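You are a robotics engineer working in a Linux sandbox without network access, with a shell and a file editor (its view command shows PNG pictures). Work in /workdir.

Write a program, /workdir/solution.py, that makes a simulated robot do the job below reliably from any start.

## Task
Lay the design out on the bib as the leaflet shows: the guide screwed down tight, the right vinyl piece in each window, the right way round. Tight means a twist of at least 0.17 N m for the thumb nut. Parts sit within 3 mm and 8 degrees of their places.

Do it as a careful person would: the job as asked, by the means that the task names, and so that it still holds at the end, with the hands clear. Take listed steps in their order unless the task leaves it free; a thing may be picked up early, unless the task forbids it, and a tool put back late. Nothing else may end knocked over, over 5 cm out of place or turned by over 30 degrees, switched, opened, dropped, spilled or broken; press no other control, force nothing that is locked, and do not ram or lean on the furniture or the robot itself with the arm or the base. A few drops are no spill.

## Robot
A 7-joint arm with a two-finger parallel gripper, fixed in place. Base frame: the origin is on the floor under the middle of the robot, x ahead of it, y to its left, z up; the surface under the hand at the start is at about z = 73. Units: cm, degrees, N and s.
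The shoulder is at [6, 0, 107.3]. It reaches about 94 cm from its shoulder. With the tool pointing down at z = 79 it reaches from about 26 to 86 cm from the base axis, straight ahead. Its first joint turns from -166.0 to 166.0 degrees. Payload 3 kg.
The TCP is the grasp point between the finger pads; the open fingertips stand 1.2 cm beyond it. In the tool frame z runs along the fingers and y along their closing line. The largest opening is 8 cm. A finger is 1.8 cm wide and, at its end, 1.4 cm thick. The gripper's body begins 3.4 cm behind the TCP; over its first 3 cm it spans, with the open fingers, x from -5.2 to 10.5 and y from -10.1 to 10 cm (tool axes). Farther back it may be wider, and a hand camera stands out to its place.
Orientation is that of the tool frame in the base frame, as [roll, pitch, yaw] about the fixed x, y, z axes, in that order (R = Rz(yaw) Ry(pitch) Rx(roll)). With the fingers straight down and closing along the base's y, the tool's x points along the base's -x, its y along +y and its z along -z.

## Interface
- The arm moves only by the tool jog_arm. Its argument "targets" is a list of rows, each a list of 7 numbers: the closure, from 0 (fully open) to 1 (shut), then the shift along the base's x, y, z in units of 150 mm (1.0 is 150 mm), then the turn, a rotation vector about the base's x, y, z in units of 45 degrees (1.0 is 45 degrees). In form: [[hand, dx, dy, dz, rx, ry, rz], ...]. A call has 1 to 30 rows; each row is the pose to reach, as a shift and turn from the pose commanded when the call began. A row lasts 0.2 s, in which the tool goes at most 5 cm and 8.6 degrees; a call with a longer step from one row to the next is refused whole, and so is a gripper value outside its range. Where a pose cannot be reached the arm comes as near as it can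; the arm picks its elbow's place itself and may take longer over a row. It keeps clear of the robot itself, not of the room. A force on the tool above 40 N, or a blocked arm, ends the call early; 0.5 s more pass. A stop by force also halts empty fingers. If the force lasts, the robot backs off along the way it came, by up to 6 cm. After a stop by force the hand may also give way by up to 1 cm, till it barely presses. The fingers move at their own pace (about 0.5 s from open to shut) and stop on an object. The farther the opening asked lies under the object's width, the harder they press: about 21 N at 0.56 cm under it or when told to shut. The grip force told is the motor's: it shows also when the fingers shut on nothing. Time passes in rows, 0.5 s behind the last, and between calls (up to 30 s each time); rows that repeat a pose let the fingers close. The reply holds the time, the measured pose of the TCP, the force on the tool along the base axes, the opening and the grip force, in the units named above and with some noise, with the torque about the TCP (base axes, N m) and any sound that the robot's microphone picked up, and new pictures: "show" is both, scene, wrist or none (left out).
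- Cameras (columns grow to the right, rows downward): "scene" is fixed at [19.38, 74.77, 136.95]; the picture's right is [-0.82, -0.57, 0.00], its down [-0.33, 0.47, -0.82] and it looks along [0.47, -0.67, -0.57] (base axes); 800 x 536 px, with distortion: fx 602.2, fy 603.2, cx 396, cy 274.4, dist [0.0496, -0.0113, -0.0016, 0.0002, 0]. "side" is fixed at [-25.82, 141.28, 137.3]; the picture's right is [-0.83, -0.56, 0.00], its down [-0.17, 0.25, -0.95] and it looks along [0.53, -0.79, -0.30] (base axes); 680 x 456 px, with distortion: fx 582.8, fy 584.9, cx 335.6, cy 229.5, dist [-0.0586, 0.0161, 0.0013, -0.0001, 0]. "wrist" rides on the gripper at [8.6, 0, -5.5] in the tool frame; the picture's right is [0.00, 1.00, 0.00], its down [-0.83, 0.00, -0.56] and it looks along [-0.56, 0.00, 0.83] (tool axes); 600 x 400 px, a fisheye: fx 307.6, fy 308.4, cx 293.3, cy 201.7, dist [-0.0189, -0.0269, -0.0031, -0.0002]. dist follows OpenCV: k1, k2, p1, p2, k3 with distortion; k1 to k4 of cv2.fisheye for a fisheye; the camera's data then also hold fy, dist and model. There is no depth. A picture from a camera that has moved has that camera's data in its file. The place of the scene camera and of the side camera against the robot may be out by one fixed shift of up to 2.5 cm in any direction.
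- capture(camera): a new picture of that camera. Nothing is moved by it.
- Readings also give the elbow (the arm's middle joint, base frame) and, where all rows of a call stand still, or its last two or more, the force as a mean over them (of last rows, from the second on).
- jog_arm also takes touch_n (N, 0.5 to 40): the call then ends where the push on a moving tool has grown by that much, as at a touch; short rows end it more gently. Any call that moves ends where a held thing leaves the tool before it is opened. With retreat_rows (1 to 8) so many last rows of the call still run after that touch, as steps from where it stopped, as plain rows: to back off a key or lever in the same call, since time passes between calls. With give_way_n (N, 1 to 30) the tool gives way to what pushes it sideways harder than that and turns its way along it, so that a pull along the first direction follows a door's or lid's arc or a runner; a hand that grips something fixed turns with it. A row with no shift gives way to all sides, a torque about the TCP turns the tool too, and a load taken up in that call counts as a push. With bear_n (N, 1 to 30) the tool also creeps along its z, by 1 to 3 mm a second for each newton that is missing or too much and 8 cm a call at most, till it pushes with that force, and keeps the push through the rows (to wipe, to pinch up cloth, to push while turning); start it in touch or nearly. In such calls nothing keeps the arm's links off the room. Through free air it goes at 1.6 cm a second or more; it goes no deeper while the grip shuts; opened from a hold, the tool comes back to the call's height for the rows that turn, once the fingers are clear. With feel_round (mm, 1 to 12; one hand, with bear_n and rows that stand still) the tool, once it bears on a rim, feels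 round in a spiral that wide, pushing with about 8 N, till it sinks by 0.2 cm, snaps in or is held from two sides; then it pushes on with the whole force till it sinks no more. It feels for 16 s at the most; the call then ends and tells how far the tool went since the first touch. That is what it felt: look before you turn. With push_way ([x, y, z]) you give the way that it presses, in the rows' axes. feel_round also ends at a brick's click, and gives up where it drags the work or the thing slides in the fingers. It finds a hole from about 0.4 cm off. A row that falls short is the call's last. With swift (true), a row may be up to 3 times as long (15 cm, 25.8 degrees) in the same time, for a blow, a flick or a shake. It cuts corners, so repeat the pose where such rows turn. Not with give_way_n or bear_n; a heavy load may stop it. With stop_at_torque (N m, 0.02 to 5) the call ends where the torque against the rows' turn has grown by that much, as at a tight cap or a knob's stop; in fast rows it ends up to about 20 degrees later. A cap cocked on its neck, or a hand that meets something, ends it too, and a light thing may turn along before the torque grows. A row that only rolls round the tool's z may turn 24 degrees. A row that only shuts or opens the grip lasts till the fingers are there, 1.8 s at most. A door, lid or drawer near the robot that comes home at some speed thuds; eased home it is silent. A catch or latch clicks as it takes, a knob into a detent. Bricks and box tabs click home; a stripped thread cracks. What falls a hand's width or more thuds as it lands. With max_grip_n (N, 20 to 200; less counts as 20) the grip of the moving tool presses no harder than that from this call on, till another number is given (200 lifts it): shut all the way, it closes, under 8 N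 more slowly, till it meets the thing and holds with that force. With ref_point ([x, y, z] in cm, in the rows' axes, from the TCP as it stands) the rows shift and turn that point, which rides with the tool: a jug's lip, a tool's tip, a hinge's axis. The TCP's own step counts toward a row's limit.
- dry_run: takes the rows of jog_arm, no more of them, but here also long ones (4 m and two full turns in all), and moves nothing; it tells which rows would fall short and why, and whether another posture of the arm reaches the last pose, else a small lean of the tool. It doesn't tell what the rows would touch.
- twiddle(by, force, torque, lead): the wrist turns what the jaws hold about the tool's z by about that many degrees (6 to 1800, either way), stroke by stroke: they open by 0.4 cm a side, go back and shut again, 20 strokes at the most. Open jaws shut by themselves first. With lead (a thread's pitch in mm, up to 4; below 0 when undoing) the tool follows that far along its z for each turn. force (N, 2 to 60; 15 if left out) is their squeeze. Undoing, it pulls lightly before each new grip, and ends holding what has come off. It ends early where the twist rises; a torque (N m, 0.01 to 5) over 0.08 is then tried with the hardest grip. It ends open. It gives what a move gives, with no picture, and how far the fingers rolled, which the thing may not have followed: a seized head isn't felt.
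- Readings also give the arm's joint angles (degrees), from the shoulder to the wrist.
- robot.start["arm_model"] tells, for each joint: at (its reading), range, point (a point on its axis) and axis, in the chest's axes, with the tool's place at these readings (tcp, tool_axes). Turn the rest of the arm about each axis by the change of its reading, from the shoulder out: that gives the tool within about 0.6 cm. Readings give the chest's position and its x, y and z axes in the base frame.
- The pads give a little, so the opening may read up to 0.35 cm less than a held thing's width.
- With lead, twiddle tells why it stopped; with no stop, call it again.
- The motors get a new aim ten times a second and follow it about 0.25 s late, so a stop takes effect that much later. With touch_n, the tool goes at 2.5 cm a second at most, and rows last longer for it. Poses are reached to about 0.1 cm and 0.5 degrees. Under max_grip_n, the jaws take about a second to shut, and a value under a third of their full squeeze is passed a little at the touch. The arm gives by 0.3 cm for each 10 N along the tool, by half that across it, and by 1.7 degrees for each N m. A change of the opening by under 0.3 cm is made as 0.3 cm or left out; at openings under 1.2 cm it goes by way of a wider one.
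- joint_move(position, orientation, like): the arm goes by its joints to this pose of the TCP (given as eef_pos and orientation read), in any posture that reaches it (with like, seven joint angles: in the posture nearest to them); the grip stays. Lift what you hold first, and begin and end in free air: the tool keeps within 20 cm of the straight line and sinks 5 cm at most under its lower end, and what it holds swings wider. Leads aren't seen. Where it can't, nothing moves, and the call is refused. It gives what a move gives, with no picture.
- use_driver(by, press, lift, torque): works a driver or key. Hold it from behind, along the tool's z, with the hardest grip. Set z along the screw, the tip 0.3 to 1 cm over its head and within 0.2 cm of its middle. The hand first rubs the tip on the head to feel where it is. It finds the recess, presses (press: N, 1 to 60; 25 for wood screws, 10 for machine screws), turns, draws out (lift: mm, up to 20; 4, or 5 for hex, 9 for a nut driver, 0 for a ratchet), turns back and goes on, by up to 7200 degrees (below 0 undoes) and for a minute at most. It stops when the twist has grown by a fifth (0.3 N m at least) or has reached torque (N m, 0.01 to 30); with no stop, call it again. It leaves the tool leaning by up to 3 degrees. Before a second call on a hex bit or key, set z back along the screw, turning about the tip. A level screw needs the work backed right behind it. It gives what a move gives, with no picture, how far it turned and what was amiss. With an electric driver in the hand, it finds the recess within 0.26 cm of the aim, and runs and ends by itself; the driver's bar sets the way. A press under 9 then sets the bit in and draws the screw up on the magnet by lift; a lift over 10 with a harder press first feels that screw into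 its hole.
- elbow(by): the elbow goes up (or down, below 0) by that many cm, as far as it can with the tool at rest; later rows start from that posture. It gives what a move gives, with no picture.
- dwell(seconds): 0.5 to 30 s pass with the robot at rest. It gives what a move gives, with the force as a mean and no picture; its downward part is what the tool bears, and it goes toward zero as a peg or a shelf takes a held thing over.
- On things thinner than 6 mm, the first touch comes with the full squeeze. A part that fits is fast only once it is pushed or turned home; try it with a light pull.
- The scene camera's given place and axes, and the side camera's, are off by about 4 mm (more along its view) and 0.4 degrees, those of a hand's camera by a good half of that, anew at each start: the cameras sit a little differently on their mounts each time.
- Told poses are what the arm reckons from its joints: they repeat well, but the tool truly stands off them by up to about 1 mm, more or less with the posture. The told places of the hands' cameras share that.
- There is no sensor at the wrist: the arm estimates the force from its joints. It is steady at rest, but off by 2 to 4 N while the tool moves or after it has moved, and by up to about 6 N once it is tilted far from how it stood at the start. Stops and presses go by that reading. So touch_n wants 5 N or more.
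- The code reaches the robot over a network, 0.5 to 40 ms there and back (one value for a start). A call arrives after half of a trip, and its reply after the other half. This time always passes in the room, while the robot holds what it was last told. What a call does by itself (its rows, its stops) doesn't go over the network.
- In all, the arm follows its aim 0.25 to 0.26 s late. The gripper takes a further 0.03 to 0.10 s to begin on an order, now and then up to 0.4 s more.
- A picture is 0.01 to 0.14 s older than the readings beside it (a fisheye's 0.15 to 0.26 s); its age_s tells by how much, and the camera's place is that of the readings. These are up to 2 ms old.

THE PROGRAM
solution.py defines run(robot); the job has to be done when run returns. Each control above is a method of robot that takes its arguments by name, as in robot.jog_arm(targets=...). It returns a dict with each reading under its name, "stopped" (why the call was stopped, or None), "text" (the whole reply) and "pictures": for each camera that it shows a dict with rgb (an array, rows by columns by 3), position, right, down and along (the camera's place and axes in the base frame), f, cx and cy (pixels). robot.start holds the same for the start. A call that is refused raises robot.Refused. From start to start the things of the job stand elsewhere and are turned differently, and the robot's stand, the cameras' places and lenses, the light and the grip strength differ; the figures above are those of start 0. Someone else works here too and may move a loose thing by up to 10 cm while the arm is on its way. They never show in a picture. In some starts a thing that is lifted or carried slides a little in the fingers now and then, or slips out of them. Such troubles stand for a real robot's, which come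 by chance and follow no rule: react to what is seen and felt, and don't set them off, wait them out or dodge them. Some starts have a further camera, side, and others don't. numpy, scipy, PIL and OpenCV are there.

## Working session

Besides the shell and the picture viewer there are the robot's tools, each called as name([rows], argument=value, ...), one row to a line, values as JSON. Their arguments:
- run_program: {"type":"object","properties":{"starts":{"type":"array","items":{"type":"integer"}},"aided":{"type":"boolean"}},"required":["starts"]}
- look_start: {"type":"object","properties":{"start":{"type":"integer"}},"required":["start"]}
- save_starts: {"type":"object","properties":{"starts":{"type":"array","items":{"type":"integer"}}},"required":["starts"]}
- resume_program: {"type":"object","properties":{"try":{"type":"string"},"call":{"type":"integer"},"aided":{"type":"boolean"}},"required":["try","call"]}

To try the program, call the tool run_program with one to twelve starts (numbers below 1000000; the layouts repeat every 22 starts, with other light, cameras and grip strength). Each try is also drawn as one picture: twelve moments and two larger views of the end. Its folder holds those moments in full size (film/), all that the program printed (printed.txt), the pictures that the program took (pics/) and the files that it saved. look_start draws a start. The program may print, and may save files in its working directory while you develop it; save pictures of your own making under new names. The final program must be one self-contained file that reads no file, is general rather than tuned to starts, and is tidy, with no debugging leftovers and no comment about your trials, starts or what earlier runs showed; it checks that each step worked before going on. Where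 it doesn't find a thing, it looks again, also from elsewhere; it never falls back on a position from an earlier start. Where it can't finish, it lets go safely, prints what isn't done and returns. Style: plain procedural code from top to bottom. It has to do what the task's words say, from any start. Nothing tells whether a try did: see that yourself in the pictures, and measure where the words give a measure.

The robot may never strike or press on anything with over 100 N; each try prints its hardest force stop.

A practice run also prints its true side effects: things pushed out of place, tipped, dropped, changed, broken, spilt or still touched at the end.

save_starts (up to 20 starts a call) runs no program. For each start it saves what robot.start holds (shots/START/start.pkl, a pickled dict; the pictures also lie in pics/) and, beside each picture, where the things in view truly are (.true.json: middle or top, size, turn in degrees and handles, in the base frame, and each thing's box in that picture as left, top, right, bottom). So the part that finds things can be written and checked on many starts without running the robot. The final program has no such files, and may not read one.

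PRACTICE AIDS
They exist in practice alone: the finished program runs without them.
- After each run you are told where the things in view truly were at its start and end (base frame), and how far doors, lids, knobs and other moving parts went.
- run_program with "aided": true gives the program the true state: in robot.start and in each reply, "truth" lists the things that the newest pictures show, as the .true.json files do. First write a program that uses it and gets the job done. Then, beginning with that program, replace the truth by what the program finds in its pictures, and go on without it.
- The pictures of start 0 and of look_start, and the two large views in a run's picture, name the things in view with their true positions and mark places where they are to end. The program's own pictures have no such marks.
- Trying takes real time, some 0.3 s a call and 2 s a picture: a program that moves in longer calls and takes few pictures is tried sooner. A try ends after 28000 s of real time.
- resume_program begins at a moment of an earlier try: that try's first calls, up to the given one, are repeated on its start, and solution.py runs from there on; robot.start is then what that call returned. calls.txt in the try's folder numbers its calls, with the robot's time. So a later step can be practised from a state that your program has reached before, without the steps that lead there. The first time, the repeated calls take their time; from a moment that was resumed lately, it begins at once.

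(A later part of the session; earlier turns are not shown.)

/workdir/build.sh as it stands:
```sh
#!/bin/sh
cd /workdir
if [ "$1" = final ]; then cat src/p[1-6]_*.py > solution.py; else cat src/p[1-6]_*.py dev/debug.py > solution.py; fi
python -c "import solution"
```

```bash
cd /workdir && ./build.sh final && sed -n 1,450p solution.py
```

```text
"""Lays the vinyl design out on the bib: guide on the studs, nuts tight, eight pieces in their windows.

Things are found in the hand camera's pictures by their colours and measured by fitting their outlines.
Units are cm and degrees. A pose is a 4 x 4 matrix, in the base frame unless said otherwise.
"""
from functools import partial
from itertools import combinations, product
from types import SimpleNamespace

import cv2
import numpy as np
from scipy.ndimage import gaussian_filter1d, map_coordinates
from scipy.optimize import least_squares
from scipy.spatial.transform import Rotation

# The desk's height, and the radius of a bare patch on it that has room for the pitched hand.
DESK, BARE = 73.0, 12.0
UP = np.array([0.0, 0.0, 1.0])
DOWN = np.diag([-1.0, 1.0, -1.0])

# The arm: its shoulder, its wrist's place against the tool, and the range of its last joint.
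SHOULDER = np.array([6.0, 0.0, 107.3])
WRIST_BACK, WRIST_ASIDE, WRIST_NEAR, WRIST_FAR = 21.0, 8.8, 18.0, 71.3
WIND_MIDDLE, WIND_PLAY = 45.0, 152.0

# The hand, as points in the tool's frame: body and camera, open fingertips, and the two parts of a shut finger.
HULL = np.array([*product((-3.3, -1.1, 1.1, 3.3), np.linspace(-10.2, 10.2, 11), (-3.6, -9.0))]
                + [(x, y, z) for x, z in ((6.0, -6.0), (8.2, -3.4), (10.6, -4.8), (10.6, -8.0)) for y in (-1.8, 1.8)]
                + [(-5.2, -2, -5), (-5.2, 2, -5)])
FINGERTIPS = np.array([(0.0, -5.4, 1.2), (0.0, 0.0, 1.2), (0.0, 5.4, 1.2)])
FINGER = [np.array([(x, y, z) for x in (-1.1, 1.1) for y, z in corners])
          for corners in (((-0.08, 1.3), (1.55, 1.3), (1.7, -0.7), (-0.08, -0.7)),
                          ((0.6, -0.4), (1.8, -0.2), (2.9, -2), (2.9, -3.7), (0.6, -3.7)))]


class Trouble(Exception):
    """A step that did not work."""


# ---------------------------------------------------------------- poses

def pose(place, turn=np.eye(3)):
    matrix = np.eye(4)
    matrix[:3, :3], matrix[:3, 3] = turn, place
    return matrix


def rotation(vector):
    return Rotation.from_rotvec(vector, degrees=True).as_matrix()


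def turn_between(a, b):
    """Rotation vector, in base axes, that takes pose a to pose b."""
    return Rotation.from_matrix(b[:3, :3] @ a[:3, :3].T).as_rotvec(degrees=True)


def flat(x, y, z, yaw=0.0):
    return pose((x, y, z), rotation(UP * yaw))


def shifted(matrix, by):
    return pose(matrix[:3, 3] + by, matrix[:3, :3])


def nudged(matrix, change):
    """The pose, shifted by the first three numbers and turned in its place by the last three."""
    return pose(matrix[:3, 3] + change[:3], rotation(change[3:]) @ matrix[:3, :3])


def carried(matrix, points):
    return np.asarray(points, float) @ matrix[:3, :3].T + matrix[:3, 3]


def inverse(matrix):
    return np.linalg.inv(matrix)


def heading(vector):
    return np.degrees(np.arctan2(vector[1], vector[0]))


def wrapped(angle):
    return (angle + 180.0) % 360.0 - 180.0


def skew(angle):
    """The same angle for a line, which has no front or back."""
    return wrapped(2 * angle) / 2


def sine(angle):
    return abs(np.sin(np.radians(angle)))


def slope(matrix):
    return np.degrees(np.arccos(min(1.0, abs(matrix[2, 2]))))


def is_upright(matrix):
    return matrix[2, 2] > 0.7


def bearing(matrix):
    """The turn that points x the way the pose's x does, taken as level unless it clearly dips."""
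    dip = -np.degrees(np.arcsin(matrix[2, 0]))
    return rotation(UP * heading(matrix[:3, 0])) @ rotation((0, dip * (abs(dip) > 2.5), 0))


def levelled(matrix):
    """The pose with that bearing, lying squarely on the side that it nearly lies on."""
    roll = 90 * round(heading((matrix[2, 2], matrix[2, 1])) / 90)
    return pose(matrix[:3, 3], bearing(matrix) @ rotation((roll, 0, 0)))


def apart(a, b):
    return np.linalg.norm(a[:2, 3] - b[:2, 3])


def hand(yaw, pitch=0.0):
    """Fingers down, turned by yaw, then pitched about their closing line (above 0 lowers the camera)."""
    return rotation(UP * yaw) @ rotation((0.0, -pitch, 0.0)) @ DOWN


def outward(place):
    way = (place - SHOULDER) * (1, 1, 0)
    return way / np.linalg.norm(way)


def lean_and_yaw(tool):
    """The tool's lean (a rotation vector) and its yaw, counted the way that the last joint is wound."""
    axis = np.cross(-UP, tool[:3, 2])
    lean = axis / max(np.linalg.norm(axis), 1e-9) * slope(tool)
    middle = heading(outward(tool[:3, 3])) + WIND_MIDDLE
    return lean, middle + wrapped(heading(-rotation(-lean) @ tool[:3, 0]) - middle)


def stretch(tool):
    """How far the wrist would be from the shoulder, and how far the last joint from its middle."""
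    along = tool[:3, 2]
    flange = tool[:3, 3] - WRIST_BACK * along - SHOULDER
    aside = flange - (flange @ along) * along
    wind = np.degrees(np.arctan2(np.cross(aside, tool[:3, 0]) @ along, -aside @ tool[:3, 0]))
    return np.hypot(np.linalg.norm(aside) - WRIST_ASIDE, flange @ along), abs(wrapped(wind - WIND_MIDDLE))


def within_reach(tool):
    """The pose, shifted toward the robot or away from it as far as is needed."""
    while not WRIST_NEAR <= stretch(tool)[0] <= WRIST_FAR:
        span = stretch(tool)[0]
        tool = shifted(tool, outward(tool[:3, 3]) * (np.clip(span, WRIST_NEAR + 0.05, WRIST_FAR - 0.05) - span))
    return tool


def route(start, goal, step=4.5, turn=8.0):
    """Poses from start to goal that ease in and out and keep the last joint within its range."""
    (lean0, yaw0), (lean1, yaw1) = lean_and_yaw(start), lean_and_yaw(goal)
    way = goal[:3, 3] - start[:3, 3]
    angle = np.hypot(np.linalg.norm(lean1 - lean0), yaw1 - yaw0) * (1 + max(slope(start), slope(goal)) / 300)
    count = int(np.ceil(max(np.linalg.norm(way) / step, angle / turn, 1e-6)))
    speeds = np.r_[0.3, 0.7, np.ones(count - 2), 0.7, 0.3] if count > 2 else np.ones(count)
    return [within_reach(pose(start[:3, 3] + way * part,
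                              rotation(lean0 + (lean1 - lean0) * part) @ hand(yaw0 + (yaw1 - yaw0) * part)))
            for part in np.cumsum(speeds[:-1]) / speeds.sum()] + [goal]


# ---------------------------------------------------------------- outlines

# Tints: weights of red, green and blue by which an edge is told.
GREY = np.ones(3) / 3
BLUE = np.array([-1.0, 0.0, 1.0])


def hue_tint(hue):
    """Weights of red, green and blue that tell a patch of this hue from a lighter grey."""
    return np.cos(np.radians(hue - np.array([0, 120, 240]))) - GREY


def box(x, y, half_x, half_y):
    return (x, y) + np.array([(-half_x, -half_y), (half_x, -half_y), (half_x, half_y), (-half_x, half_y)])


def arc(x, y, half_x, half_y, start=0, end=360, count=25):
    angles = np.radians(np.linspace(start, end, count))
    return np.c_[x + half_x * np.cos(angles), y + half_y * np.sin(angles)]


def edge_row(start, end, out, tint, gap):
    """Edge points from start to end: place, direction, the way out of the tinted side (0 for a dark line), tint."""
    start, end = np.array(start, float), np.array(end, float)
    length = np.linalg.norm(end - start)
    count = max(1, round(length / gap))
    return np.array([(start + (end - start) * (k + 0.7) / (count + 0.4), (end - start) / length, out, tint)
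                     for k in range(count)])


def edge_loop(corners, z, tint, gap, is_line=False):
    """Edge points round a level polygon whose corners run anticlockwise."""
    corners = np.c_[corners, np.full(len(corners), z)]
    return np.concatenate([edge_row(a, b, np.cross(b - a, UP) / np.linalg.norm(b - a) * (not is_line), tint, gap)
                           for a, b in zip(corners, np.roll(corners, -1, 0))])


def silhouette(block, eye, tint, gap):
    """Edge points along the outline of a block (two opposite corners) as seen from eye."""
    axes, rows = np.eye(3), []
    for along, a, b in ((0, 1, 2), (1, 2, 0), (2, 0, 1)):
        for end_a, end_b in ((0, 0), (0, 1), (1, 0), (1, 1)):
            corner = block[0, along] * axes[along] + block[end_a, a] * axes[a] + block[end_b, b] * axes[b]
            faces = (2 * end_a - 1) * axes[a], (2 * end_b - 1) * axes[b]
            length = block[1, along] - block[0, along]
            if length > 0.3 and (faces[0] @ (eye - corner) > 0) != (faces[1] @ (eye - corner) > 0):
                rows.append(edge_row(corner, corner + length * axes[along], sum(faces), tint, gap))
    return np.concatenate(rows)


def behind(block, eye, points, margin):
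    """Which points a block, grown by margin, hides from eye."""
    times = (block[:, None] + np.array([-margin, margin])[:, None, None] - eye) / (points - eye + 1e-9)
    return times.min(0).max(1) < np.minimum(times.max(0).min(1), 1)


# ---------------------------------------------------------------- the things, each in its own frame

# The guide's frame lies on its top face, with the knob toward +y. WINDOWS is the leaflet's design, in its order.
WINDOWS = {'L': (-7.2, 1.9), 'U': (-3.6, 1.9), 'C': (0.0, 1.9), 'K': (3.6, 1.9), 'Y': (7.2, 1.9),
           'flower': (-3.6, -3.1), 'heart': (0.0, -4.3), 'diamond': (3.6, -3.1)}
HOLES = [(-10.2, -5.8), (10.2, -5.8)]
KNOB, KNOB_TOP, GUIDE_THICKNESS = np.array([0.0, 6.8, 0.0]), 2.72, 0.4
GUIDE_LINES = [box(x, y, 1.63, 2.03) for x, y in WINDOWS.values()] + [box(0, 0.1, 11.35, 7.45)]
GUIDE_EDGES = np.concatenate([edge_loop(line, 0, GREY, 0.6, is_line=True) for line in GUIDE_LINES])


def guide_outline(eye):
    return GUIDE_EDGES


# A piece's frame lies under the middle of its film, with the upright tab toward +y.
GLYPH_TOP = 0.12
FILM = np.array([(-1.51, -1.91, 0.04), (1.51, 1.91, 0.1)])
TAB_FOOT = np.array([(-0.89, 1.29, 0.11), (0.89, 1.79, 0.13)])
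TAB = np.array([(-0.88, 1.67, 0.12), (0.88, 1.79, 2.0)])
TAB_HUE = 205
# The ways a piece can lean on something, against a flat one in its place.
PIECE_LIES = [pose(UP * 0.7, rotation((*tilt, 0))) for tilt in product((-20, 0, 20), repeat=2)]
# Per piece: hue, saturation, and strokes as (pen radius, points); a pen radius of 0 fills a polygon.
GLYPHS = {
    'L': (0, 0.7, [(0.28, [(-0.6, 0.87), (-0.6, -1.29), (0.77, -1.29)])]),
    'U': (25, 0.8, [(0.29, [(-0.8, 0.88), *arc(0, -0.48, 0.8, 0.81, 180, 360), (0.8, 0.88)])]),
    'C': (44, 0.7, [(0.29, arc(0.11, -0.2, 0.95, 1.08, 50, 310))]),
    'K': (135, 0.55, [(0.29, [(-0.69, 0.88), (-0.69, -1.28)]), (0.29, [(0.69, 0.88), (-0.69, -0.5)]),
                      (0.29, [(-0.21, 0.0), (0.78, -1.28)])]),
    'Y': (225, 0.6, [(0.29, [(-0.78, 0.88), (0, -0.3), (0.78, 0.88)]), (0.29, [(0, -0.3), (0, -1.28)])]),
    'flower': (271, 0.5, [(0.48, [petal, (0, -0.2)]) for petal in arc(0, -0.2, 0.84, 0.84, 45, 333, 5)]),
    'heart': (336, 0.45, [(0, [(0, -1.32), *arc(0.58, 0.09, 0.6, 0.6, -47, 164),
                               *arc(-0.58, 0.09, 0.6, 0.6, 16, 227)])]),
    'diamond': (180, 0.6, [(0, [(0, 1.22), (-1.08, -0.2), (0, -1.62), (1.08, -0.2)])]),
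}


def glyph_mask(name, grain):
    """The glyph on a square 6 cm wide (rows along y, columns along x)."""
    mask = np.zeros((round(6 / grain) + 1,) * 2, np.uint8)
    for radius, points in GLYPHS[name][2]:
        points = np.rint((np.array(points) + 3) / grain).astype(np.int32)
        if radius:
            cv2.polylines(mask, [points], False, 1, round(2 * radius / grain))
        else:
            cv2.fillPoly(mask, [points], 1)
    return mask


def glyph_edges(name, grain=0.005):
    mask, edges = glyph_mask(name, grain), []
    for contour in cv2.findContours(mask, cv2.RETR_LIST, cv2.CHAIN_APPROX_NONE)[0]:
        line = np.c_[contour[:, 0] * grain - 3, np.full(len(contour), GLYPH_TOP)]
        for back, point, ahead in zip(*(np.roll(line, k, 0)[::24] for k in (20, 0, -20))):
            way = (ahead - back) / (np.linalg.norm(ahead - back) + 1e-9)
            if len(line) > 100 and np.linalg.norm(np.cross(point - back, way)) < 0.025:
                edges.append((point, way, np.cross(UP, way), hue_tint(GLYPHS[name][0])))
    return np.array(edges)


GLYPH_EDGES = {name: glyph_edges(name) for name in GLYPHS}


def beside_tab(edges, eye):
    return edges[~behind(TAB, eye, edges[:, 0], 0.06)]


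def tab_outline(eye):
    foot, tab = silhouette(TAB_FOOT, eye, hue_tint(TAB_HUE), 0.15), silhouette(TAB, eye, hue_tint(TAB_HUE), 0.2)
    return np.concatenate([beside_tab(foot, eye), tab[tab[:, 0, 2] > 0.7]])


def piece_outline(name, eye):
    film = silhouette(FILM, eye, 1.5 * GREY, 0.3)
    return np.concatenate([beside_tab(GLYPH_EDGES[name], eye), tab_outline(eye), beside_tab(film, eye)])


# A nut's frame lies under the middle of its hub. Set on its stud, it stands NUT_TRAVEL over the guide. TIGHT is in N m.
NUT_RADIUS, NUT_HEIGHT, NUT_HOLE, NUT_HUE = 1.21, 1.36, 0.36, 42
HUB_RADIUS, HUB_HEIGHT = 0.69, 0.37
HUB = np.array([(-HUB_RADIUS, -HUB_RADIUS, 0), (HUB_RADIUS, HUB_RADIUS, HUB_HEIGHT)])
NUT_MIDDLE = (HUB_HEIGHT + NUT_HEIGHT) / 2
NUT_TRAVEL, NUT_OPENING, TIGHT = 0.63, 3.6, 0.17
NUT_FLIP = pose(UP * 2 * NUT_MIDDLE, rotation((0, 180, 0)))
# The ways a nut can lie, against an upright one in its place: on its hub, upside down, and on its rim.
NUT_LIES = [np.eye(4), pose(UP * NUT_HEIGHT, rotation((180, 0, 0))),
            *(flat(0, 0, 0, yaw) @ pose((0, 0.8, NUT_RADIUS), rotation((90, 0, 0))) for yaw in range(0, 360, 30))]
# The hand's turns against a nut on its rim, with their cost: across the rim from the plain end, from the hub's, or by
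# both ends. The first lets the hand stand it up; the others serve to bring it to where there is room for that.
RIM_TURNS = {90: 0, 270: 10, 0: 12, 180: 12}


def nut_outline(eye):
    """The outline of the nut's knurled body, with the rim of the end in sight and, unless it is edge on, the hole."""
    near, far = (arc(0, 0, NUT_RADIUS, NUT_RADIUS, way - 80, way + 80, 17) for way in (heading(eye), heading(-eye)))
    back, front, hole = (HUB_HEIGHT, NUT_HEIGHT, NUT_HEIGHT) if eye[2] > NUT_MIDDLE else (NUT_HEIGHT, HUB_HEIGHT, 0)
    rims = np.concatenate([edge_loop(rim, z, tint, 9)[:-1]
                           for rim, z, tint in ((near, back, -BLUE), (near, front, GREY), (far, front, -BLUE))])
    rims = rims[~behind(HUB, eye, rims[:, 0], 0)]
    if abs(eye[2] - NUT_MIDDLE) > 0.25 * np.linalg.norm(eye):
        return np.concatenate([rims, edge_loop(arc(0, 0, NUT_HOLE, NUT_HOLE, 0, 340, 18), hole, -GREY, 1)])
    sides = arc(0, 0, NUT_RADIUS, NUT_RADIUS, heading(eye) - 90, heading(eye) + 90, 2)
    return np.concatenate([rims, *(edge_row((x, y, back), (x, y, front), (x, y, 0), -BLUE, 0.15) for x, y in sides)])


# The jig's frame lies in the middle of its underside, with the bib's point toward -y. SEAT is the guide's place on it.
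PAD_TOP, BIB_TOP, STUD_TOP = 2.2, 2.34, 4.1
SEAT = pose((0.0, 1.3, BIB_TOP + GUIDE_THICKNESS))
PAD = box(0, 0, 15.07, 10.14)
HALF_BIB = np.array([(1.95, -8.58), (3.6, -7.2), (5.05, -5.8), (7.5, -3.1), (10.0, 0.05), (12.25, 3.35), (13.75, 5.75),
                     (12.9, 8.8), (11.0, 8.8), (8.0, 8.12), (5.0, 7.58), (1.5, 7.18)])
BIB = np.concatenate([HALF_BIB, HALF_BIB[::-1] * (-1, 1)])
CORNER_TAPE = np.array([(13.64, 5.87), (14.66, 8.69), (13.53, 9.1), (12.51, 6.28)])
TAPES = [box(0, -8.8, 1.7, 0.6), CORNER_TAPE, CORNER_TAPE[::-1] * (-1, 1)]
BIB_EDGES = edge_loop(BIB, BIB_TOP - 0.05, GREY - BLUE, 0.8)
JIG_EDGES = np.concatenate([edge_loop(PAD, PAD_TOP, BLUE, 1.0),
                            *(edge_loop(tape, BIB_TOP, BLUE, 0.4) for tape in TAPES),
                            BIB_EDGES[(BIB_EDGES[:, 0, 1] > -8.3) & (abs(BIB_EDGES[:, 0, 0]) < 12.7)]])


def jig_outline(eye):
    return JIG_EDGES


# The leaflet's frame lies on its foot line, with x up its leaning face and z out of it.
LEAFLET_WIDTH, LEAFLET_TURN = 42.0, rotation((0, -62.5, 0))


# ---------------------------------------------------------------- the hand camera

def pixels(view, points):
    """Where points, given in the camera's frame, lie in the picture."""
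    x, y, z = np.moveaxis(points, -1, 0)
    off_axis = np.hypot(x, y) + 1e-9
    angle = np.minimum(np.arctan2(off_axis, z), 1.3)
    scale = angle * np.polyval([*view.dist[::-1], 1.0], angle ** 2) / off_axis
    return np.stack([x * scale, y * scale], -1) * view.focal + view.centre


def make_view(picture, tool, opening, mount, white):
    """A picture with even colours, the tool's pose, and a mask of what the hand leaves in sight."""
    view = SimpleNamespace(rgb=picture['rgb'].astype(np.float32) / white, tool=tool, dist=list(picture['dist'])[:4],
                           focal=np.array([picture['f'], picture['fy']]),
                           centre=np.array([picture['cx'], picture['cy']]))
    sight = np.zeros(view.rgb.shape[:2], np.uint8)
    cv2.circle(sight, tuple(view.centre.astype(int)), int(0.99 * view.focal[0]), 1, -1)
    sight[:2] = sight[-2:] = sight[:, :2] = sight[:, -2:] = 0
    view.sight = sight
    for side in (-1, 1):
        for part in FINGER:
            hide(view, carried(inverse(mount), (part + (0, opening / 2, 0)) * (1, side, 1)))
    for y in range(-12, 12, 2):
        hide(view, carried(inverse(mount), [(x, y + w, -3.5) for x in (-9, 2.3) for w in (0, 2)]))
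    return view


def hide(view, points):
    cv2.fillConvexPoly(view.sight, cv2.convexHull(np.rint(pixels(view, points)).astype(np.int32)), 0)


def in_sight(view, places):
    return map_coordinates(view.sight, [places[..., 1], places[..., 0]], order=0) > 0


def from_above(view, camera, corner, size, grain):
    """The level patch with this corner as seen from above (rows along y, columns along x), and its mask."""
    xs, ys = np.meshgrid(*(np.arange(round(length / grain)) * grain for length in size))
    points = carried(inverse(camera), np.stack([xs, ys, 0 * xs], -1) + corner)
    places = pixels(view, points).astype(np.float32)
    return (cv2.remap(view.rgb, places, None, cv2.INTER_LINEAR),
            cv2.remap(view.sight, places, None, cv2.INTER_NEAREST))


# ---------------------------------------------------------------- fitting outlines to pictures

def find_edges(view, placed, edges, span):
    """Looks across each edge point, up to span pixels; gives the places found, their normals and weights."""
    points, ways, outs, tints = edges.transpose(1, 0, 2)
    at, ahead, beside = (pixels(view, carried(placed, points + 0.02 * step)) for step in (0, ways, outs))
    along = (ahead - at) / (np.linalg.norm(ahead - at, axis=1, keepdims=True) + 1e-9)
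    across = along[:, ::-1] * (1, -1)
    across *= np.where(((beside - at) * across).sum(1, keepdims=True) < 0, -1, 1)
    steps = np.arange(-span - 4, span + 4.1, 0.5)
    grid = at[:, None] + steps[:, None] * across[:, None]
    strip = sum(cv2.remap(view.rgb, (grid + k * along[:, None]).astype(np.float32), None, cv2.INTER_LINEAR,
                          borderMode=cv2.BORDER_REPLICATE) for k in (-1.2, 0, 1.2))
    strip = strip / (strip.mean((1, 2), keepdims=True) + 30)
    rise, bend = gaussian_filter1d(strip, 2.0, 1, order=1), gaussian_filter1d(strip.mean(2), 2.4, 1, order=2)
    border = np.maximum(-6 * (rise * tints[:, None]).sum(2), 2.5 * abs(rise.mean(2)))
    response = np.where(outs.any(1)[:, None], border, 12 * bend)[:, 7:-7]
    steps, before, peaks, after = steps[8:-8], response[:, :-2], response[:, 1:-1], response[:, 2:]
    peaks = peaks * (peaks >= np.maximum(before, after))
    best = np.argmax(peaks * (1 - 0.4 * (steps / span) ** 2), 1)
    before, peak, after = (part[np.arange(len(edges)), best] for part in (before, peaks, after))
    between = np.clip((before - after) / (before - 2 * peak + after - 1e-9), -1, 1)
    found = at + across * (steps[best] + 0.25 * between)[:, None]
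    seen = in_sight(view, at - 2 * across) & in_sight(view, at + 2 * across) & in_sight(view, found)
    return found, across, seen * np.clip((peak - 0.02) / 0.1, 0, 1), seen


def fit(outline, guess, shots, spread, spans):
    """Refines a thing's pose on shots (view, camera pose); spread is the doubt in the guess along and about x, y, z.

    Gives the pose and the share of the outline in sight that lies on an edge.
    """
    change, spread = np.zeros(6), np.array(spread, float)
    for span in spans:
        found = []
        for view, camera in shots:
            placed = inverse(camera) @ nudged(guess, change)
            edges = outline(inverse(placed)[:3, 3])
            found.append((view, inverse(camera), edges[:, 0], *find_edges(view, placed, edges, span)))
        weights, seen = (np.concatenate([part[k] for part in found]) for k in (5, 6))

        def misses(trial):
            thing = nudged(guess, trial)
            return np.concatenate([((pixels(view, carried(back @ thing, points)) - places) * across).sum(1)
                                   for view, back, points, places, across, _, _ in found])
        miss = misses(change)
        slopes = np.stack([(misses(change + 1e-3 * unit) - miss) / 1e-3 for unit in np.eye(6)], 1)
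        step = np.zeros(6)
        for scale in max(0.5, span / 5) * np.array([3, 2, 1, 1, 1]):
            trust = weights / (1 + ((miss + slopes @ step) / scale) ** 2) / scale ** 2
            normal = slopes.T * trust @ slopes + np.diag(spread ** -2)
            step = -np.linalg.solve(normal, slopes.T * trust @ miss + change / spread ** 2)
        change = change + step
    hits = np.minimum(2 * weights, 1) * (abs(miss + slopes @ step) < 1.0)
    return nudged(guess, change), hits.sum() / max(seen.sum(), 0.15 * len(seen))
```

```bash
cd /workdir && sed -n 451,830p solution.py
```

```text
# ---------------------------------------------------------------- finding things in a picture

def painted(polygons, half, grain):
    """A square mask round the origin with the polygons filled."""
    mask = np.zeros((2 * round(half / grain) + 1,) * 2, np.uint8)
    for polygon in polygons:
        cv2.fillPoly(mask, [np.rint((polygon / grain + len(mask) // 2) * 16).astype(np.int32)], 1, shift=4)
    return mask > 0


def contrast(inside, outside):
    """Weights that give a picture's mean over one mask less its mean over the other."""
    return inside / inside.sum() - outside / outside.sum()


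def blueness(rgb, middle, width):
    return np.tanh((rgb @ BLUE / (rgb.sum(2) + 10) - middle) / width) / 2


def likeness(rgb, hue, saturation):
    hsv = cv2.cvtColor(rgb, cv2.COLOR_RGB2HSV)
    return np.exp(-(wrapped(hsv[..., 0] - hue) / 14) ** 2) * np.clip(2 * hsv[..., 1] / saturation - 0.5, 0, 1)


def guide_look(grain=0.3):
    windows = painted([box(x, y, 1.45, 1.85) for x, y in WINDOWS.values()], 15.5, grain)
    plate, ground = (painted([box(0, 0.1, 11.55 + more, 7.65 + more)], 15.5, grain) for more in (0, 1))
    body = np.array([*product(np.linspace(-11.7, 11.7, 9), np.linspace(-7.7, 7.9, 6), [-GUIDE_THICKNESS])])
    board = plate & ~windows
    return SimpleNamespace(outline=guide_outline, top=0.0, grain=grain, turn=4,
                           rest=GUIDE_THICKNESS, distance=22, grip=KNOB, width=2.5, gap=0.15, body=body,
                           layers=lambda rgb: [blueness(rgb, -0.06, 0.05)],
                           pattern=[(contrast(windows, board) + contrast(ground & ~plate, board)) / 2])


def jig_look(grain=0.3):
    pad, bib, tapes, base = (painted(shapes, 20, grain) for shapes in ([PAD], [BIB], TAPES, [box(0, 0, 15.6, 10.6)]))
    return SimpleNamespace(outline=jig_outline, top=PAD_TOP, grain=grain, turn=4, rest=0.0, distance=24,
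                           layers=lambda rgb: [blueness(rgb, 0.01, 0.04)],
                           pattern=[0.7 * contrast(pad & ~bib, bib & ~tapes) + 0.3 * contrast(tapes, base & ~pad)])


def nut_look(grain=0.12):
    hole, top, side, ground = (painted([arc(0, 0, radius, radius)], 2.8, grain) for radius in (0.4, 1.1, 1.7, 2.6))
    body = np.array([(x, y, z) for radius, z in ((HUB_RADIUS, 0), (1.3, HUB_HEIGHT), (1.3, NUT_HEIGHT))
                     for x, y in arc(0, 0, radius, radius)])
    return SimpleNamespace(outline=nut_outline, top=NUT_HEIGHT, grain=grain, turn=360,
                           rest=0.0, distance=18, grip=0.8 * UP, width=2 * NUT_RADIUS, gap=0.0, body=body,
                           layers=lambda rgb: [likeness(rgb, NUT_HUE, 1.2)],
                           pattern=[contrast(top & ~hole, ground & ~side)])


def piece_look(name, grain=0.12):
    size = 2 * round(3 / grain) + 1
    glyph = cv2.resize(glyph_mask(name, 0.01).astype(np.float32), (size, size), interpolation=cv2.INTER_AREA)
    film, foot, far_end = (painted([area], 3, grain)
                           for area in (box(0, -0.4, 1.9, 1.9), box(0, 1.54, 0.85, 0.22), box(0, -2.0, 1.5, 0.4)))
    return SimpleNamespace(outline=partial(piece_outline, name), top=GLYPH_TOP, grain=grain, turn=10,
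                           rest=0.0, distance=18, grip=np.array([0, TAB[:, 1].mean(), 0.85]), width=0.0, gap=0.06,
                           body=np.array([*product((-1.55, 1.55), (-1.95, 1.95), [0]), *product(*TAB.T)]),
                           layers=lambda rgb: [likeness(rgb, *GLYPHS[name][:2]), likeness(rgb, TAB_HUE, 0.6)],
                           pattern=[0.75 * contrast(glyph, film * (1 - glyph)), 0.25 * contrast(foot, far_end)])


# Per thing: its outline; the pattern that a picture's layers show at height top, tried every turn degrees; the height
# of its frame at rest; the distance to look from; and, if it is carried, its grip's place and width, the gap that is
# left under it when it is let go, and its body.
LOOKS = {'guide': guide_look(), 'jig': jig_look(), 'nut': nut_look(), **{name: piece_look(name) for name in GLYPHS}}


def matches(name, view, camera, z, middle, radius):
    """Places round middle, at height z, where a picture looks like the thing, as (score, pose), the best first."""
    look = LOOKS[name]
    size = len(look.pattern[0])
    half = round(radius / look.grain) * look.grain
    corner = np.r_[middle[:2] - half, z]
    border = size // 2 * look.grain
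    rgb, sight = from_above(view, camera, corner + (-border, -border, look.top), (2 * (half + border),) * 2, look.grain)
    layers = [(layer * sight).astype(np.float32) for layer in look.layers(rgb)]
    scores = []
    for yaw in range(0, 360, look.turn):
        turn = cv2.getRotationMatrix2D((size // 2, size // 2), -yaw, 1)
        turned = [cv2.warpAffine(part.astype(np.float32), turn, (size, size)) for part in look.pattern]
        scores.append(sum(cv2.matchTemplate(layer, part, cv2.TM_CCORR) for layer, part in zip(layers, turned)))
    yaws, best = np.argmax(scores, 0) * look.turn, np.max(scores, 0)
    found = []
    while best.max() > 0.3 and len(found) < 3:
        row, column = np.unravel_index(best.argmax(), best.shape)
        found.append((best.max(), flat(*corner + np.array([column, row, 0]) * look.grain, yaws[row, column])))
        cv2.circle(best, (int(column), int(row)), size // 2, 0, -1)
    return found


def resembles(name, thing, shot, grain=0.05):
    """Whether the picture has this piece's glyph and tab, each in its colour, where the pose puts them."""
    view, camera = shot[0], inverse(thing) @ shot[1]
    glyph, corner = glyph_mask(name, grain), np.array([-3, -3, GLYPH_TOP])
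    rgb, sight = from_above(view, camera, corner, (len(glyph) * grain,) * 2, grain)
    film, foot = (painted([area], 3, grain) & (sight > 0)
                  for area in (box(0, -0.3, 1.45, 1.5), box(0, 1.52, 0.7, 0.15)))
    rows, columns = np.nonzero(film)
    film[rows, columns] = ~behind(TAB, camera[:3, 3], np.c_[columns, rows, 0 * rows] * grain + corner, 0.06)
    if film.sum() < 1000 or not foot.any() or likeness(rgb, TAB_HUE, 0.6)[foot].mean() < 0.4:
        return False
    colour = likeness(rgb, *GLYPHS[name][:2])[film]
    return colour.std() > 0.1 and glyph[film].any() and np.corrcoef(colour, glyph[film])[0, 1] > 0.74


def find_leaflet(shots, grain=0.3):
    """The leaflet's pose, from the leaning plane on which the pictures' print agrees best."""
    def mean(image):
        return cv2.blur(image, (11, 11))
    ys = [camera[1, 3] for _, camera in shots]
    corner, size = np.array([2, min(ys) - 15, 0]), (16, max(ys) - min(ys) + 30)
    trials = []
    for x in np.arange(68, 100, 0.2):
        plane, details, sights = pose((x, 0, DESK), LEAFLET_TURN), [], []
        for view, camera in shots:
            rgb, sight = from_above(view, inverse(plane) @ camera, corner, size, grain)
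            sights.append(cv2.erode(sight, np.ones((7, 3))))
            details.append(gaussian_filter1d(cv2.blur(np.log(rgb.mean(2) + 10), (3, 1)), 1.2, 0, order=1) * sights[-1])
        agree = [mean(a * b) > 0.35 * (mean(a * a) + mean(b * b)) + 0.0003 for a, b in combinations(details, 2)]
        busy = (np.abs(details) > 0.02).sum((0, 2)) / (np.sum(sights, (0, 2)) + 20)
        trials.append((np.any(agree, 0).sum() * grain ** 2, x, busy))
    area, x, busy = max(trials, key=lambda trial: trial[0])
    y = corner[1] + grain * np.argmax(np.convolve(busy, np.ones(round((LEAFLET_WIDTH + 1) / grain)), 'same'))
    return pose((x, y, DESK), LEAFLET_TURN) if area > 45 else None


# ---------------------------------------------------------------- moving the arm

def note(job, reading):
    job.reading = reading
    job.tool = pose(reading['eef_pos'], Rotation.from_euler('xyz', reading['orientation'], degrees=True).as_matrix())


def is_at(job, goal, leeway):
    """Whether the tool is within leeway (cm, and six times as many degrees) of goal."""
    return max(np.linalg.norm((goal - job.tool)[:3, 3]), np.linalg.norm(turn_between(job.tool, goal)) / 6) < leeway


def follow(job, poses, **options):
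    """Runs through the poses and comes to rest; gives the reason if the robot stopped short."""
    goal = poses[-1]
    rows = [[job.closure, *(step[:3, 3] - job.aim[:3, 3]) / 15, *turn_between(job.aim, step) / 45]
            for step in poses + [goal] * 4]
    note(job, job.robot.jog_arm(targets=np.array(rows).tolist(), **options))
    stopped = job.reading['stopped']
    job.aim = goal if is_at(job, goal, 0.2) and not stopped else job.tool
    if job.held and 'left the tool' in (stopped or ''):
        raise lost(job)
    return stopped


def lost(job):
    """Notes where the held thing was when it got away; gives the mishap."""
    name, job.held = job.held, None
    job.last_seen[name] = [(job.tool @ job.in_hand)[:3, 3] * (1, 1, 0) + (DESK + 1) * UP] + job.last_seen[name][-1:]
    return Trouble(f'the {name} is not in the fingers')


def move(job, *stops):
    """Goes through free air by way of these poses."""
    for goal in stops:
        for _ in range(3):
            if not np.allclose(job.aim, goal) and follow(job, route(job.aim, goal, 3.0 if job.held else 4.5)[:26]):
                raise Trouble(f'the arm stopped on its way ({job.reading["stopped"]})')
        if not is_at(job, goal, 3):
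            raise Trouble('the arm does not get there')


def creep(job, goal, **options):
    """A short, exact move, in steps just long enough for the arm to follow each."""
    way, turn = goal[:3, 3] - job.aim[:3, 3], turn_between(job.aim, goal)
    count = int(np.clip(max(np.linalg.norm(way) / 0.14, np.linalg.norm(turn) / 4), 1, 26))
    stopped = follow(job, [pose(job.aim[:3, 3] + way * part, rotation(turn * part) @ job.aim[:3, :3])
                           for part in np.arange(1, count + 1) / count], **options)
    job.aim = job.tool
    return stopped


def jaws(job, opening, **options):
    job.closure = 1 - opening / 8
    follow(job, [job.aim], **options)


def room(job, points):
    """How far points stay off the leaflet, and above the trays' contents, the jig and the guide's knob."""
    over_bare = job.bare is not None and np.linalg.norm((points - job.bare)[:, :2], axis=1) < BARE + 1
    gaps = [points[:, 2] - DESK - np.where(over_bare, 0.5, 2.6)]
    if job.leaflet is not None:
        gaps.append(leaflet_gap(job, points))
    for frame, middle, half, top in ((job.jig, 0, (16, 11), 4.5), (job.guide, KNOB, (2, 2), KNOB_TOP)):
        if frame is not None:
            local = carried(inverse(frame), points) - middle
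            gaps.append(np.maximum((abs(local[:, :2]) - half).max(1), local[:, 2] - top))
    return np.min(gaps)


def leaflet_gap(job, points):
    local = carried(inverse(job.leaflet), points)
    return np.maximum(local[:, 2], abs(local[:, 1]) - LEAFLET_WIDTH / 2)


def load(job):
    """The hand and what it holds, as points in the tool's frame."""
    return np.concatenate([HULL, carried(job.in_hand, LOOKS[job.held].body) if job.held else FINGERTIPS])


def strain(job, tool):
    """How awkward a pose is for the arm; infinite where it is out of reach or the hand's body would touch something."""
    span, wind = stretch(tool)
    if not WRIST_NEAR <= span <= WRIST_FAR or wind > WIND_PLAY or room(job, carried(tool, HULL)) < 0.5:
        return np.inf
    return (4 * max(0, 3 - leaflet_gap(job, carried(tool, HULL)).min()) + 4 * max(0, span + 1 - WRIST_FAR)
            + max(0, wind + 12 - WIND_PLAY) + wind / 100)


def drawn_back(job, tool):
    """The pose, drawn toward the robot till it is within reach and clear of the leaflet."""
    while job.leaflet is not None and leaflet_gap(job, carried(tool, load(job))).min() < 2:
        tool = shifted(tool, (-0.5, 0, 0))
    return within_reach(tool)


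def travel(job, goal):
    """Goes up, across and down to goal, by the lowest and straightest way that is clear."""
    points = load(job)
    for rise, back in sorted(product(np.arange(0, 16, 0.5), (0, 4, 8, 14)), key=lambda way: way[0] + way[1] / 4):
        height = max(job.aim[2, 3], goal[2, 3]) + rise
        start, end = (within_reach(shifted(tool, UP * (height - tool[2, 3]))) for tool in (job.aim, goal))
        stops = [start, shifted(start, (-back, 0, 0)), shifted(end, (-back, 0, 0)), end]
        if all(room(job, carried(tool, points)) > 0.8
               for a, b in zip(stops, stops[1:]) for tool in [a] + route(a, b, 1.5, 6)):
            move(job, *stops)
            if abs(job.reading['joint angles'][2]) > 20 and job.held:
                note(job, job.robot.elbow(by=5))
            return move(job, goal)
    raise Trouble('no way there is clear')


def straighten(job):
    """Once the elbow has wandered aside or the wrist has bent back, brings the arm upright, high over the desk."""
    if abs(job.reading['joint angles'][2]) > 25 or job.reading['joint angles'][5] < 0:
        way = outward(job.aim[:3, 3])
        place = SHOULDER * (1, 1, 0) + 56 * way + (DESK + 21) * UP
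        move(job, within_reach(shifted(job.aim, UP * (place[2] - job.aim[2, 3]))))
        if follow(job, route(job.aim, pose(place, job.aim[:3, :3]))):
            raise Trouble('the arm stopped on its way')
        note(job, job.robot.joint_move(position=place.tolist(),
                                       orientation=[180, 0, wrapped(heading(-way) + WIND_MIDDLE)],
                                       like=[heading(way), 15, 0, 120, 0, 45, -WIND_MIDDLE]))
        job.aim = job.tool


# ---------------------------------------------------------------- looking

def snap(job):
    """A new picture from the hand, with the camera's pose."""
    view = make_view(job.robot.capture(camera='wrist')['pictures']['wrist'], job.tool, job.reading['grip_width'],
                     job.mount, job.white)
    return view, job.tool @ job.mount


def look_at(job, place, distance, wind=0.0, pitch=-10.0):
    """A picture of a place from that distance; wind turns the camera round it, from the robot's side."""
    turn = hand(heading(outward(place)) + wind, pitch)
    ahead = job.mount[:3, 3] + distance * rotation((0, -26, 0)) @ UP
    straighten(job)
    travel(job, drawn_back(job, pose(place - turn @ ahead, turn)))
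    return snap(job)


def survey(job):
    """Pictures of the whole desk from above, each time from other places."""
    aside, wind = ((0, 0), (12, 20), (-12, -20))[job.surveys % 3]
    job.surveys += 1
    job.views = []
    jaws(job, 8)
    for x, pitch, ys in ((42, -15, (-33, -5, 23, 50)), (62, -10, (50, 23, -5, -33))):
        for y in ys:
            straighten(job)
            travel(job, within_reach(pose((x, y + aside, DESK + 27), hand(wind, pitch))))
            job.views.append(snap(job)[0])


def over_jig(job, thing):
    return job.jig is not None and bool((abs(carried(inverse(job.jig), thing[:3, 3])[:2]) < PAD.max(0)).all())


def candidates(job, name, view, middle, radius):
    """Matches for a thing that lies on the desk, in a tray or on the jig."""
    camera, rest = view.tool @ job.mount, DESK + LOOKS[name].rest
    if name == 'jig':
        return matches(name, view, camera, rest, middle, radius)
    return [(score, thing) for on_jig, z in ((False, rest + 0.3), (True, rest + BIB_TOP + 0.15))
            for score, thing in matches(name, view, camera, z, middle, radius)
            if over_jig(job, thing) == on_jig and all(apart(thing, done) > 1.2 for done in job.finished)]


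def measure(name, guess, shots, doubt=0.4):
    """A lying thing's pose, fitted to pictures; None if they do not show it near the guess."""
    look = LOOKS[name]
    spans = [span for span in (12, 8, 5, 3) if span < 2 + 15 * doubt] + [2, 2]
    thing, share = fit(look.outline, guess, shots, (doubt, doubt, doubt, 2, 2, 8 * doubt), spans)
    return thing if share > 0.6 else None


def likeliest_lie(name, guess, shots):
    """The pose of a thing near guess, in whichever way it lies; in doubt, a piece counts as flat."""
    lies = [(lie, 2, 0) for lie in (NUT_LIES if name == 'nut' else [np.eye(4)])]
    lies += [(lie, 6, 0.08) for lie in PIECE_LIES if name in GLYPHS]
    best = (-1, guess)
    for lie, tilt, handicap in lies:
        spread = (0.7, 0.7, 0.7, tilt, tilt, 15)
        thing, share = fit(LOOKS[name].outline, guess @ lie, shots, spread, (12, 8, 5, 3, 2, 2))
        best = max(best, (share - handicap, thing), key=lambda trial: trial[0])
    return best[1]


def recognise(job, name, shot, place, radius):
    """The thing's pose, if a close picture shows it within radius of a place."""
    for _, guess in sorted(candidates(job, name, shot[0], place, radius), key=lambda match: -match[0]):
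        thing = measure(name, likeliest_lie(name, guess, [shot]), [shot], 0.7)
        if thing is not None and (name not in GLYPHS or resembles(name, thing, shot)):
            return thing
    return None


def find(job, name):
    """Finds a thing: where it was last, then where the survey shows its like, then by new surveys."""
    for attempt in range(job.attempt, job.attempt + 4):
        found = [match for view in job.views
                 for match in candidates(job, name, view, (view.tool @ job.mount)[:3, 3] + (12, 0, 0), 22)]
        places = [thing[:3, 3] for _, thing in sorted(found, key=lambda match: -match[0])]
        places = [place for place in places if all(np.linalg.norm(place - old) > 2.5 for old in job.emptied)]
        places, visited = job.last_seen.get(name, []) + places, []
        for place in places:
            if len(visited) < 5 and all(np.linalg.norm(place - old) > 4 for old in visited):
                visited.append(place)
                jaws(job, 8)
                wind, pitch = ((0, -10), (60, -5), (-60, -5), (150, -10))[attempt % 4]
                shot = look_at(job, place, LOOKS[name].distance, wind, pitch)
                thing = recognise(job, name, shot, place, 13)
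                if thing is not None:
                    job.last_seen[name] = [thing[:3, 3]]
                    return thing, shot
        if attempt > job.attempt:
            job.emptied = []
            survey(job)
    raise Trouble(f'the {name} is nowhere to be seen')


def clutter(shot, points):
    """How much detail a picture shows at these points; bare ground gives about 0."""
    view, camera = shot
    places = pixels(view, carried(inverse(camera), points))
    grey = cv2.GaussianBlur(np.log(view.rgb + 10), (0, 0), 1.5)
    detail = np.hypot(*np.gradient(grey, axis=(0, 1))).max(2)
    return np.where(in_sight(view, places), map_coordinates(detail, places.T[::-1], order=1), 0.02).mean()


def tell_ends(job, nut, shot):
    """Looks closely at one end of a nut, which is plain unless it has the hub; gives the nut's pose."""
    middle = carried(nut, UP * NUT_MIDDLE)
    wind = WIND_MIDDLE + skew(heading(nut[:3, 0]) + 90 - heading(outward(middle)) - WIND_MIDDLE)
    _, camera = close = look_at(job, middle, 13, wind, 12)
    if (camera[:3, 3] - middle) @ nut[:3, 2] < 0:
        nut = nut @ NUT_FLIP
    nut = fit(nut_outline, nut, [shot, close], (0.4, 0.4, 0.4, 2, 2, 5), (8, 5, 3, 2, 2))[0]
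    ring = [(x, y, NUT_HEIGHT) for radius in (0.7, 0.75, 0.8) for x, y in arc(0, 0, radius, radius)]
    nut = measure('nut', nut @ NUT_FLIP if clutter(close, carried(nut, ring)) > 0.045 else nut, [shot, close])
    if nut is None:
        raise Trouble('the nut is no longer where it was')
    return nut


# ---------------------------------------------------------------- picking up and setting down
```

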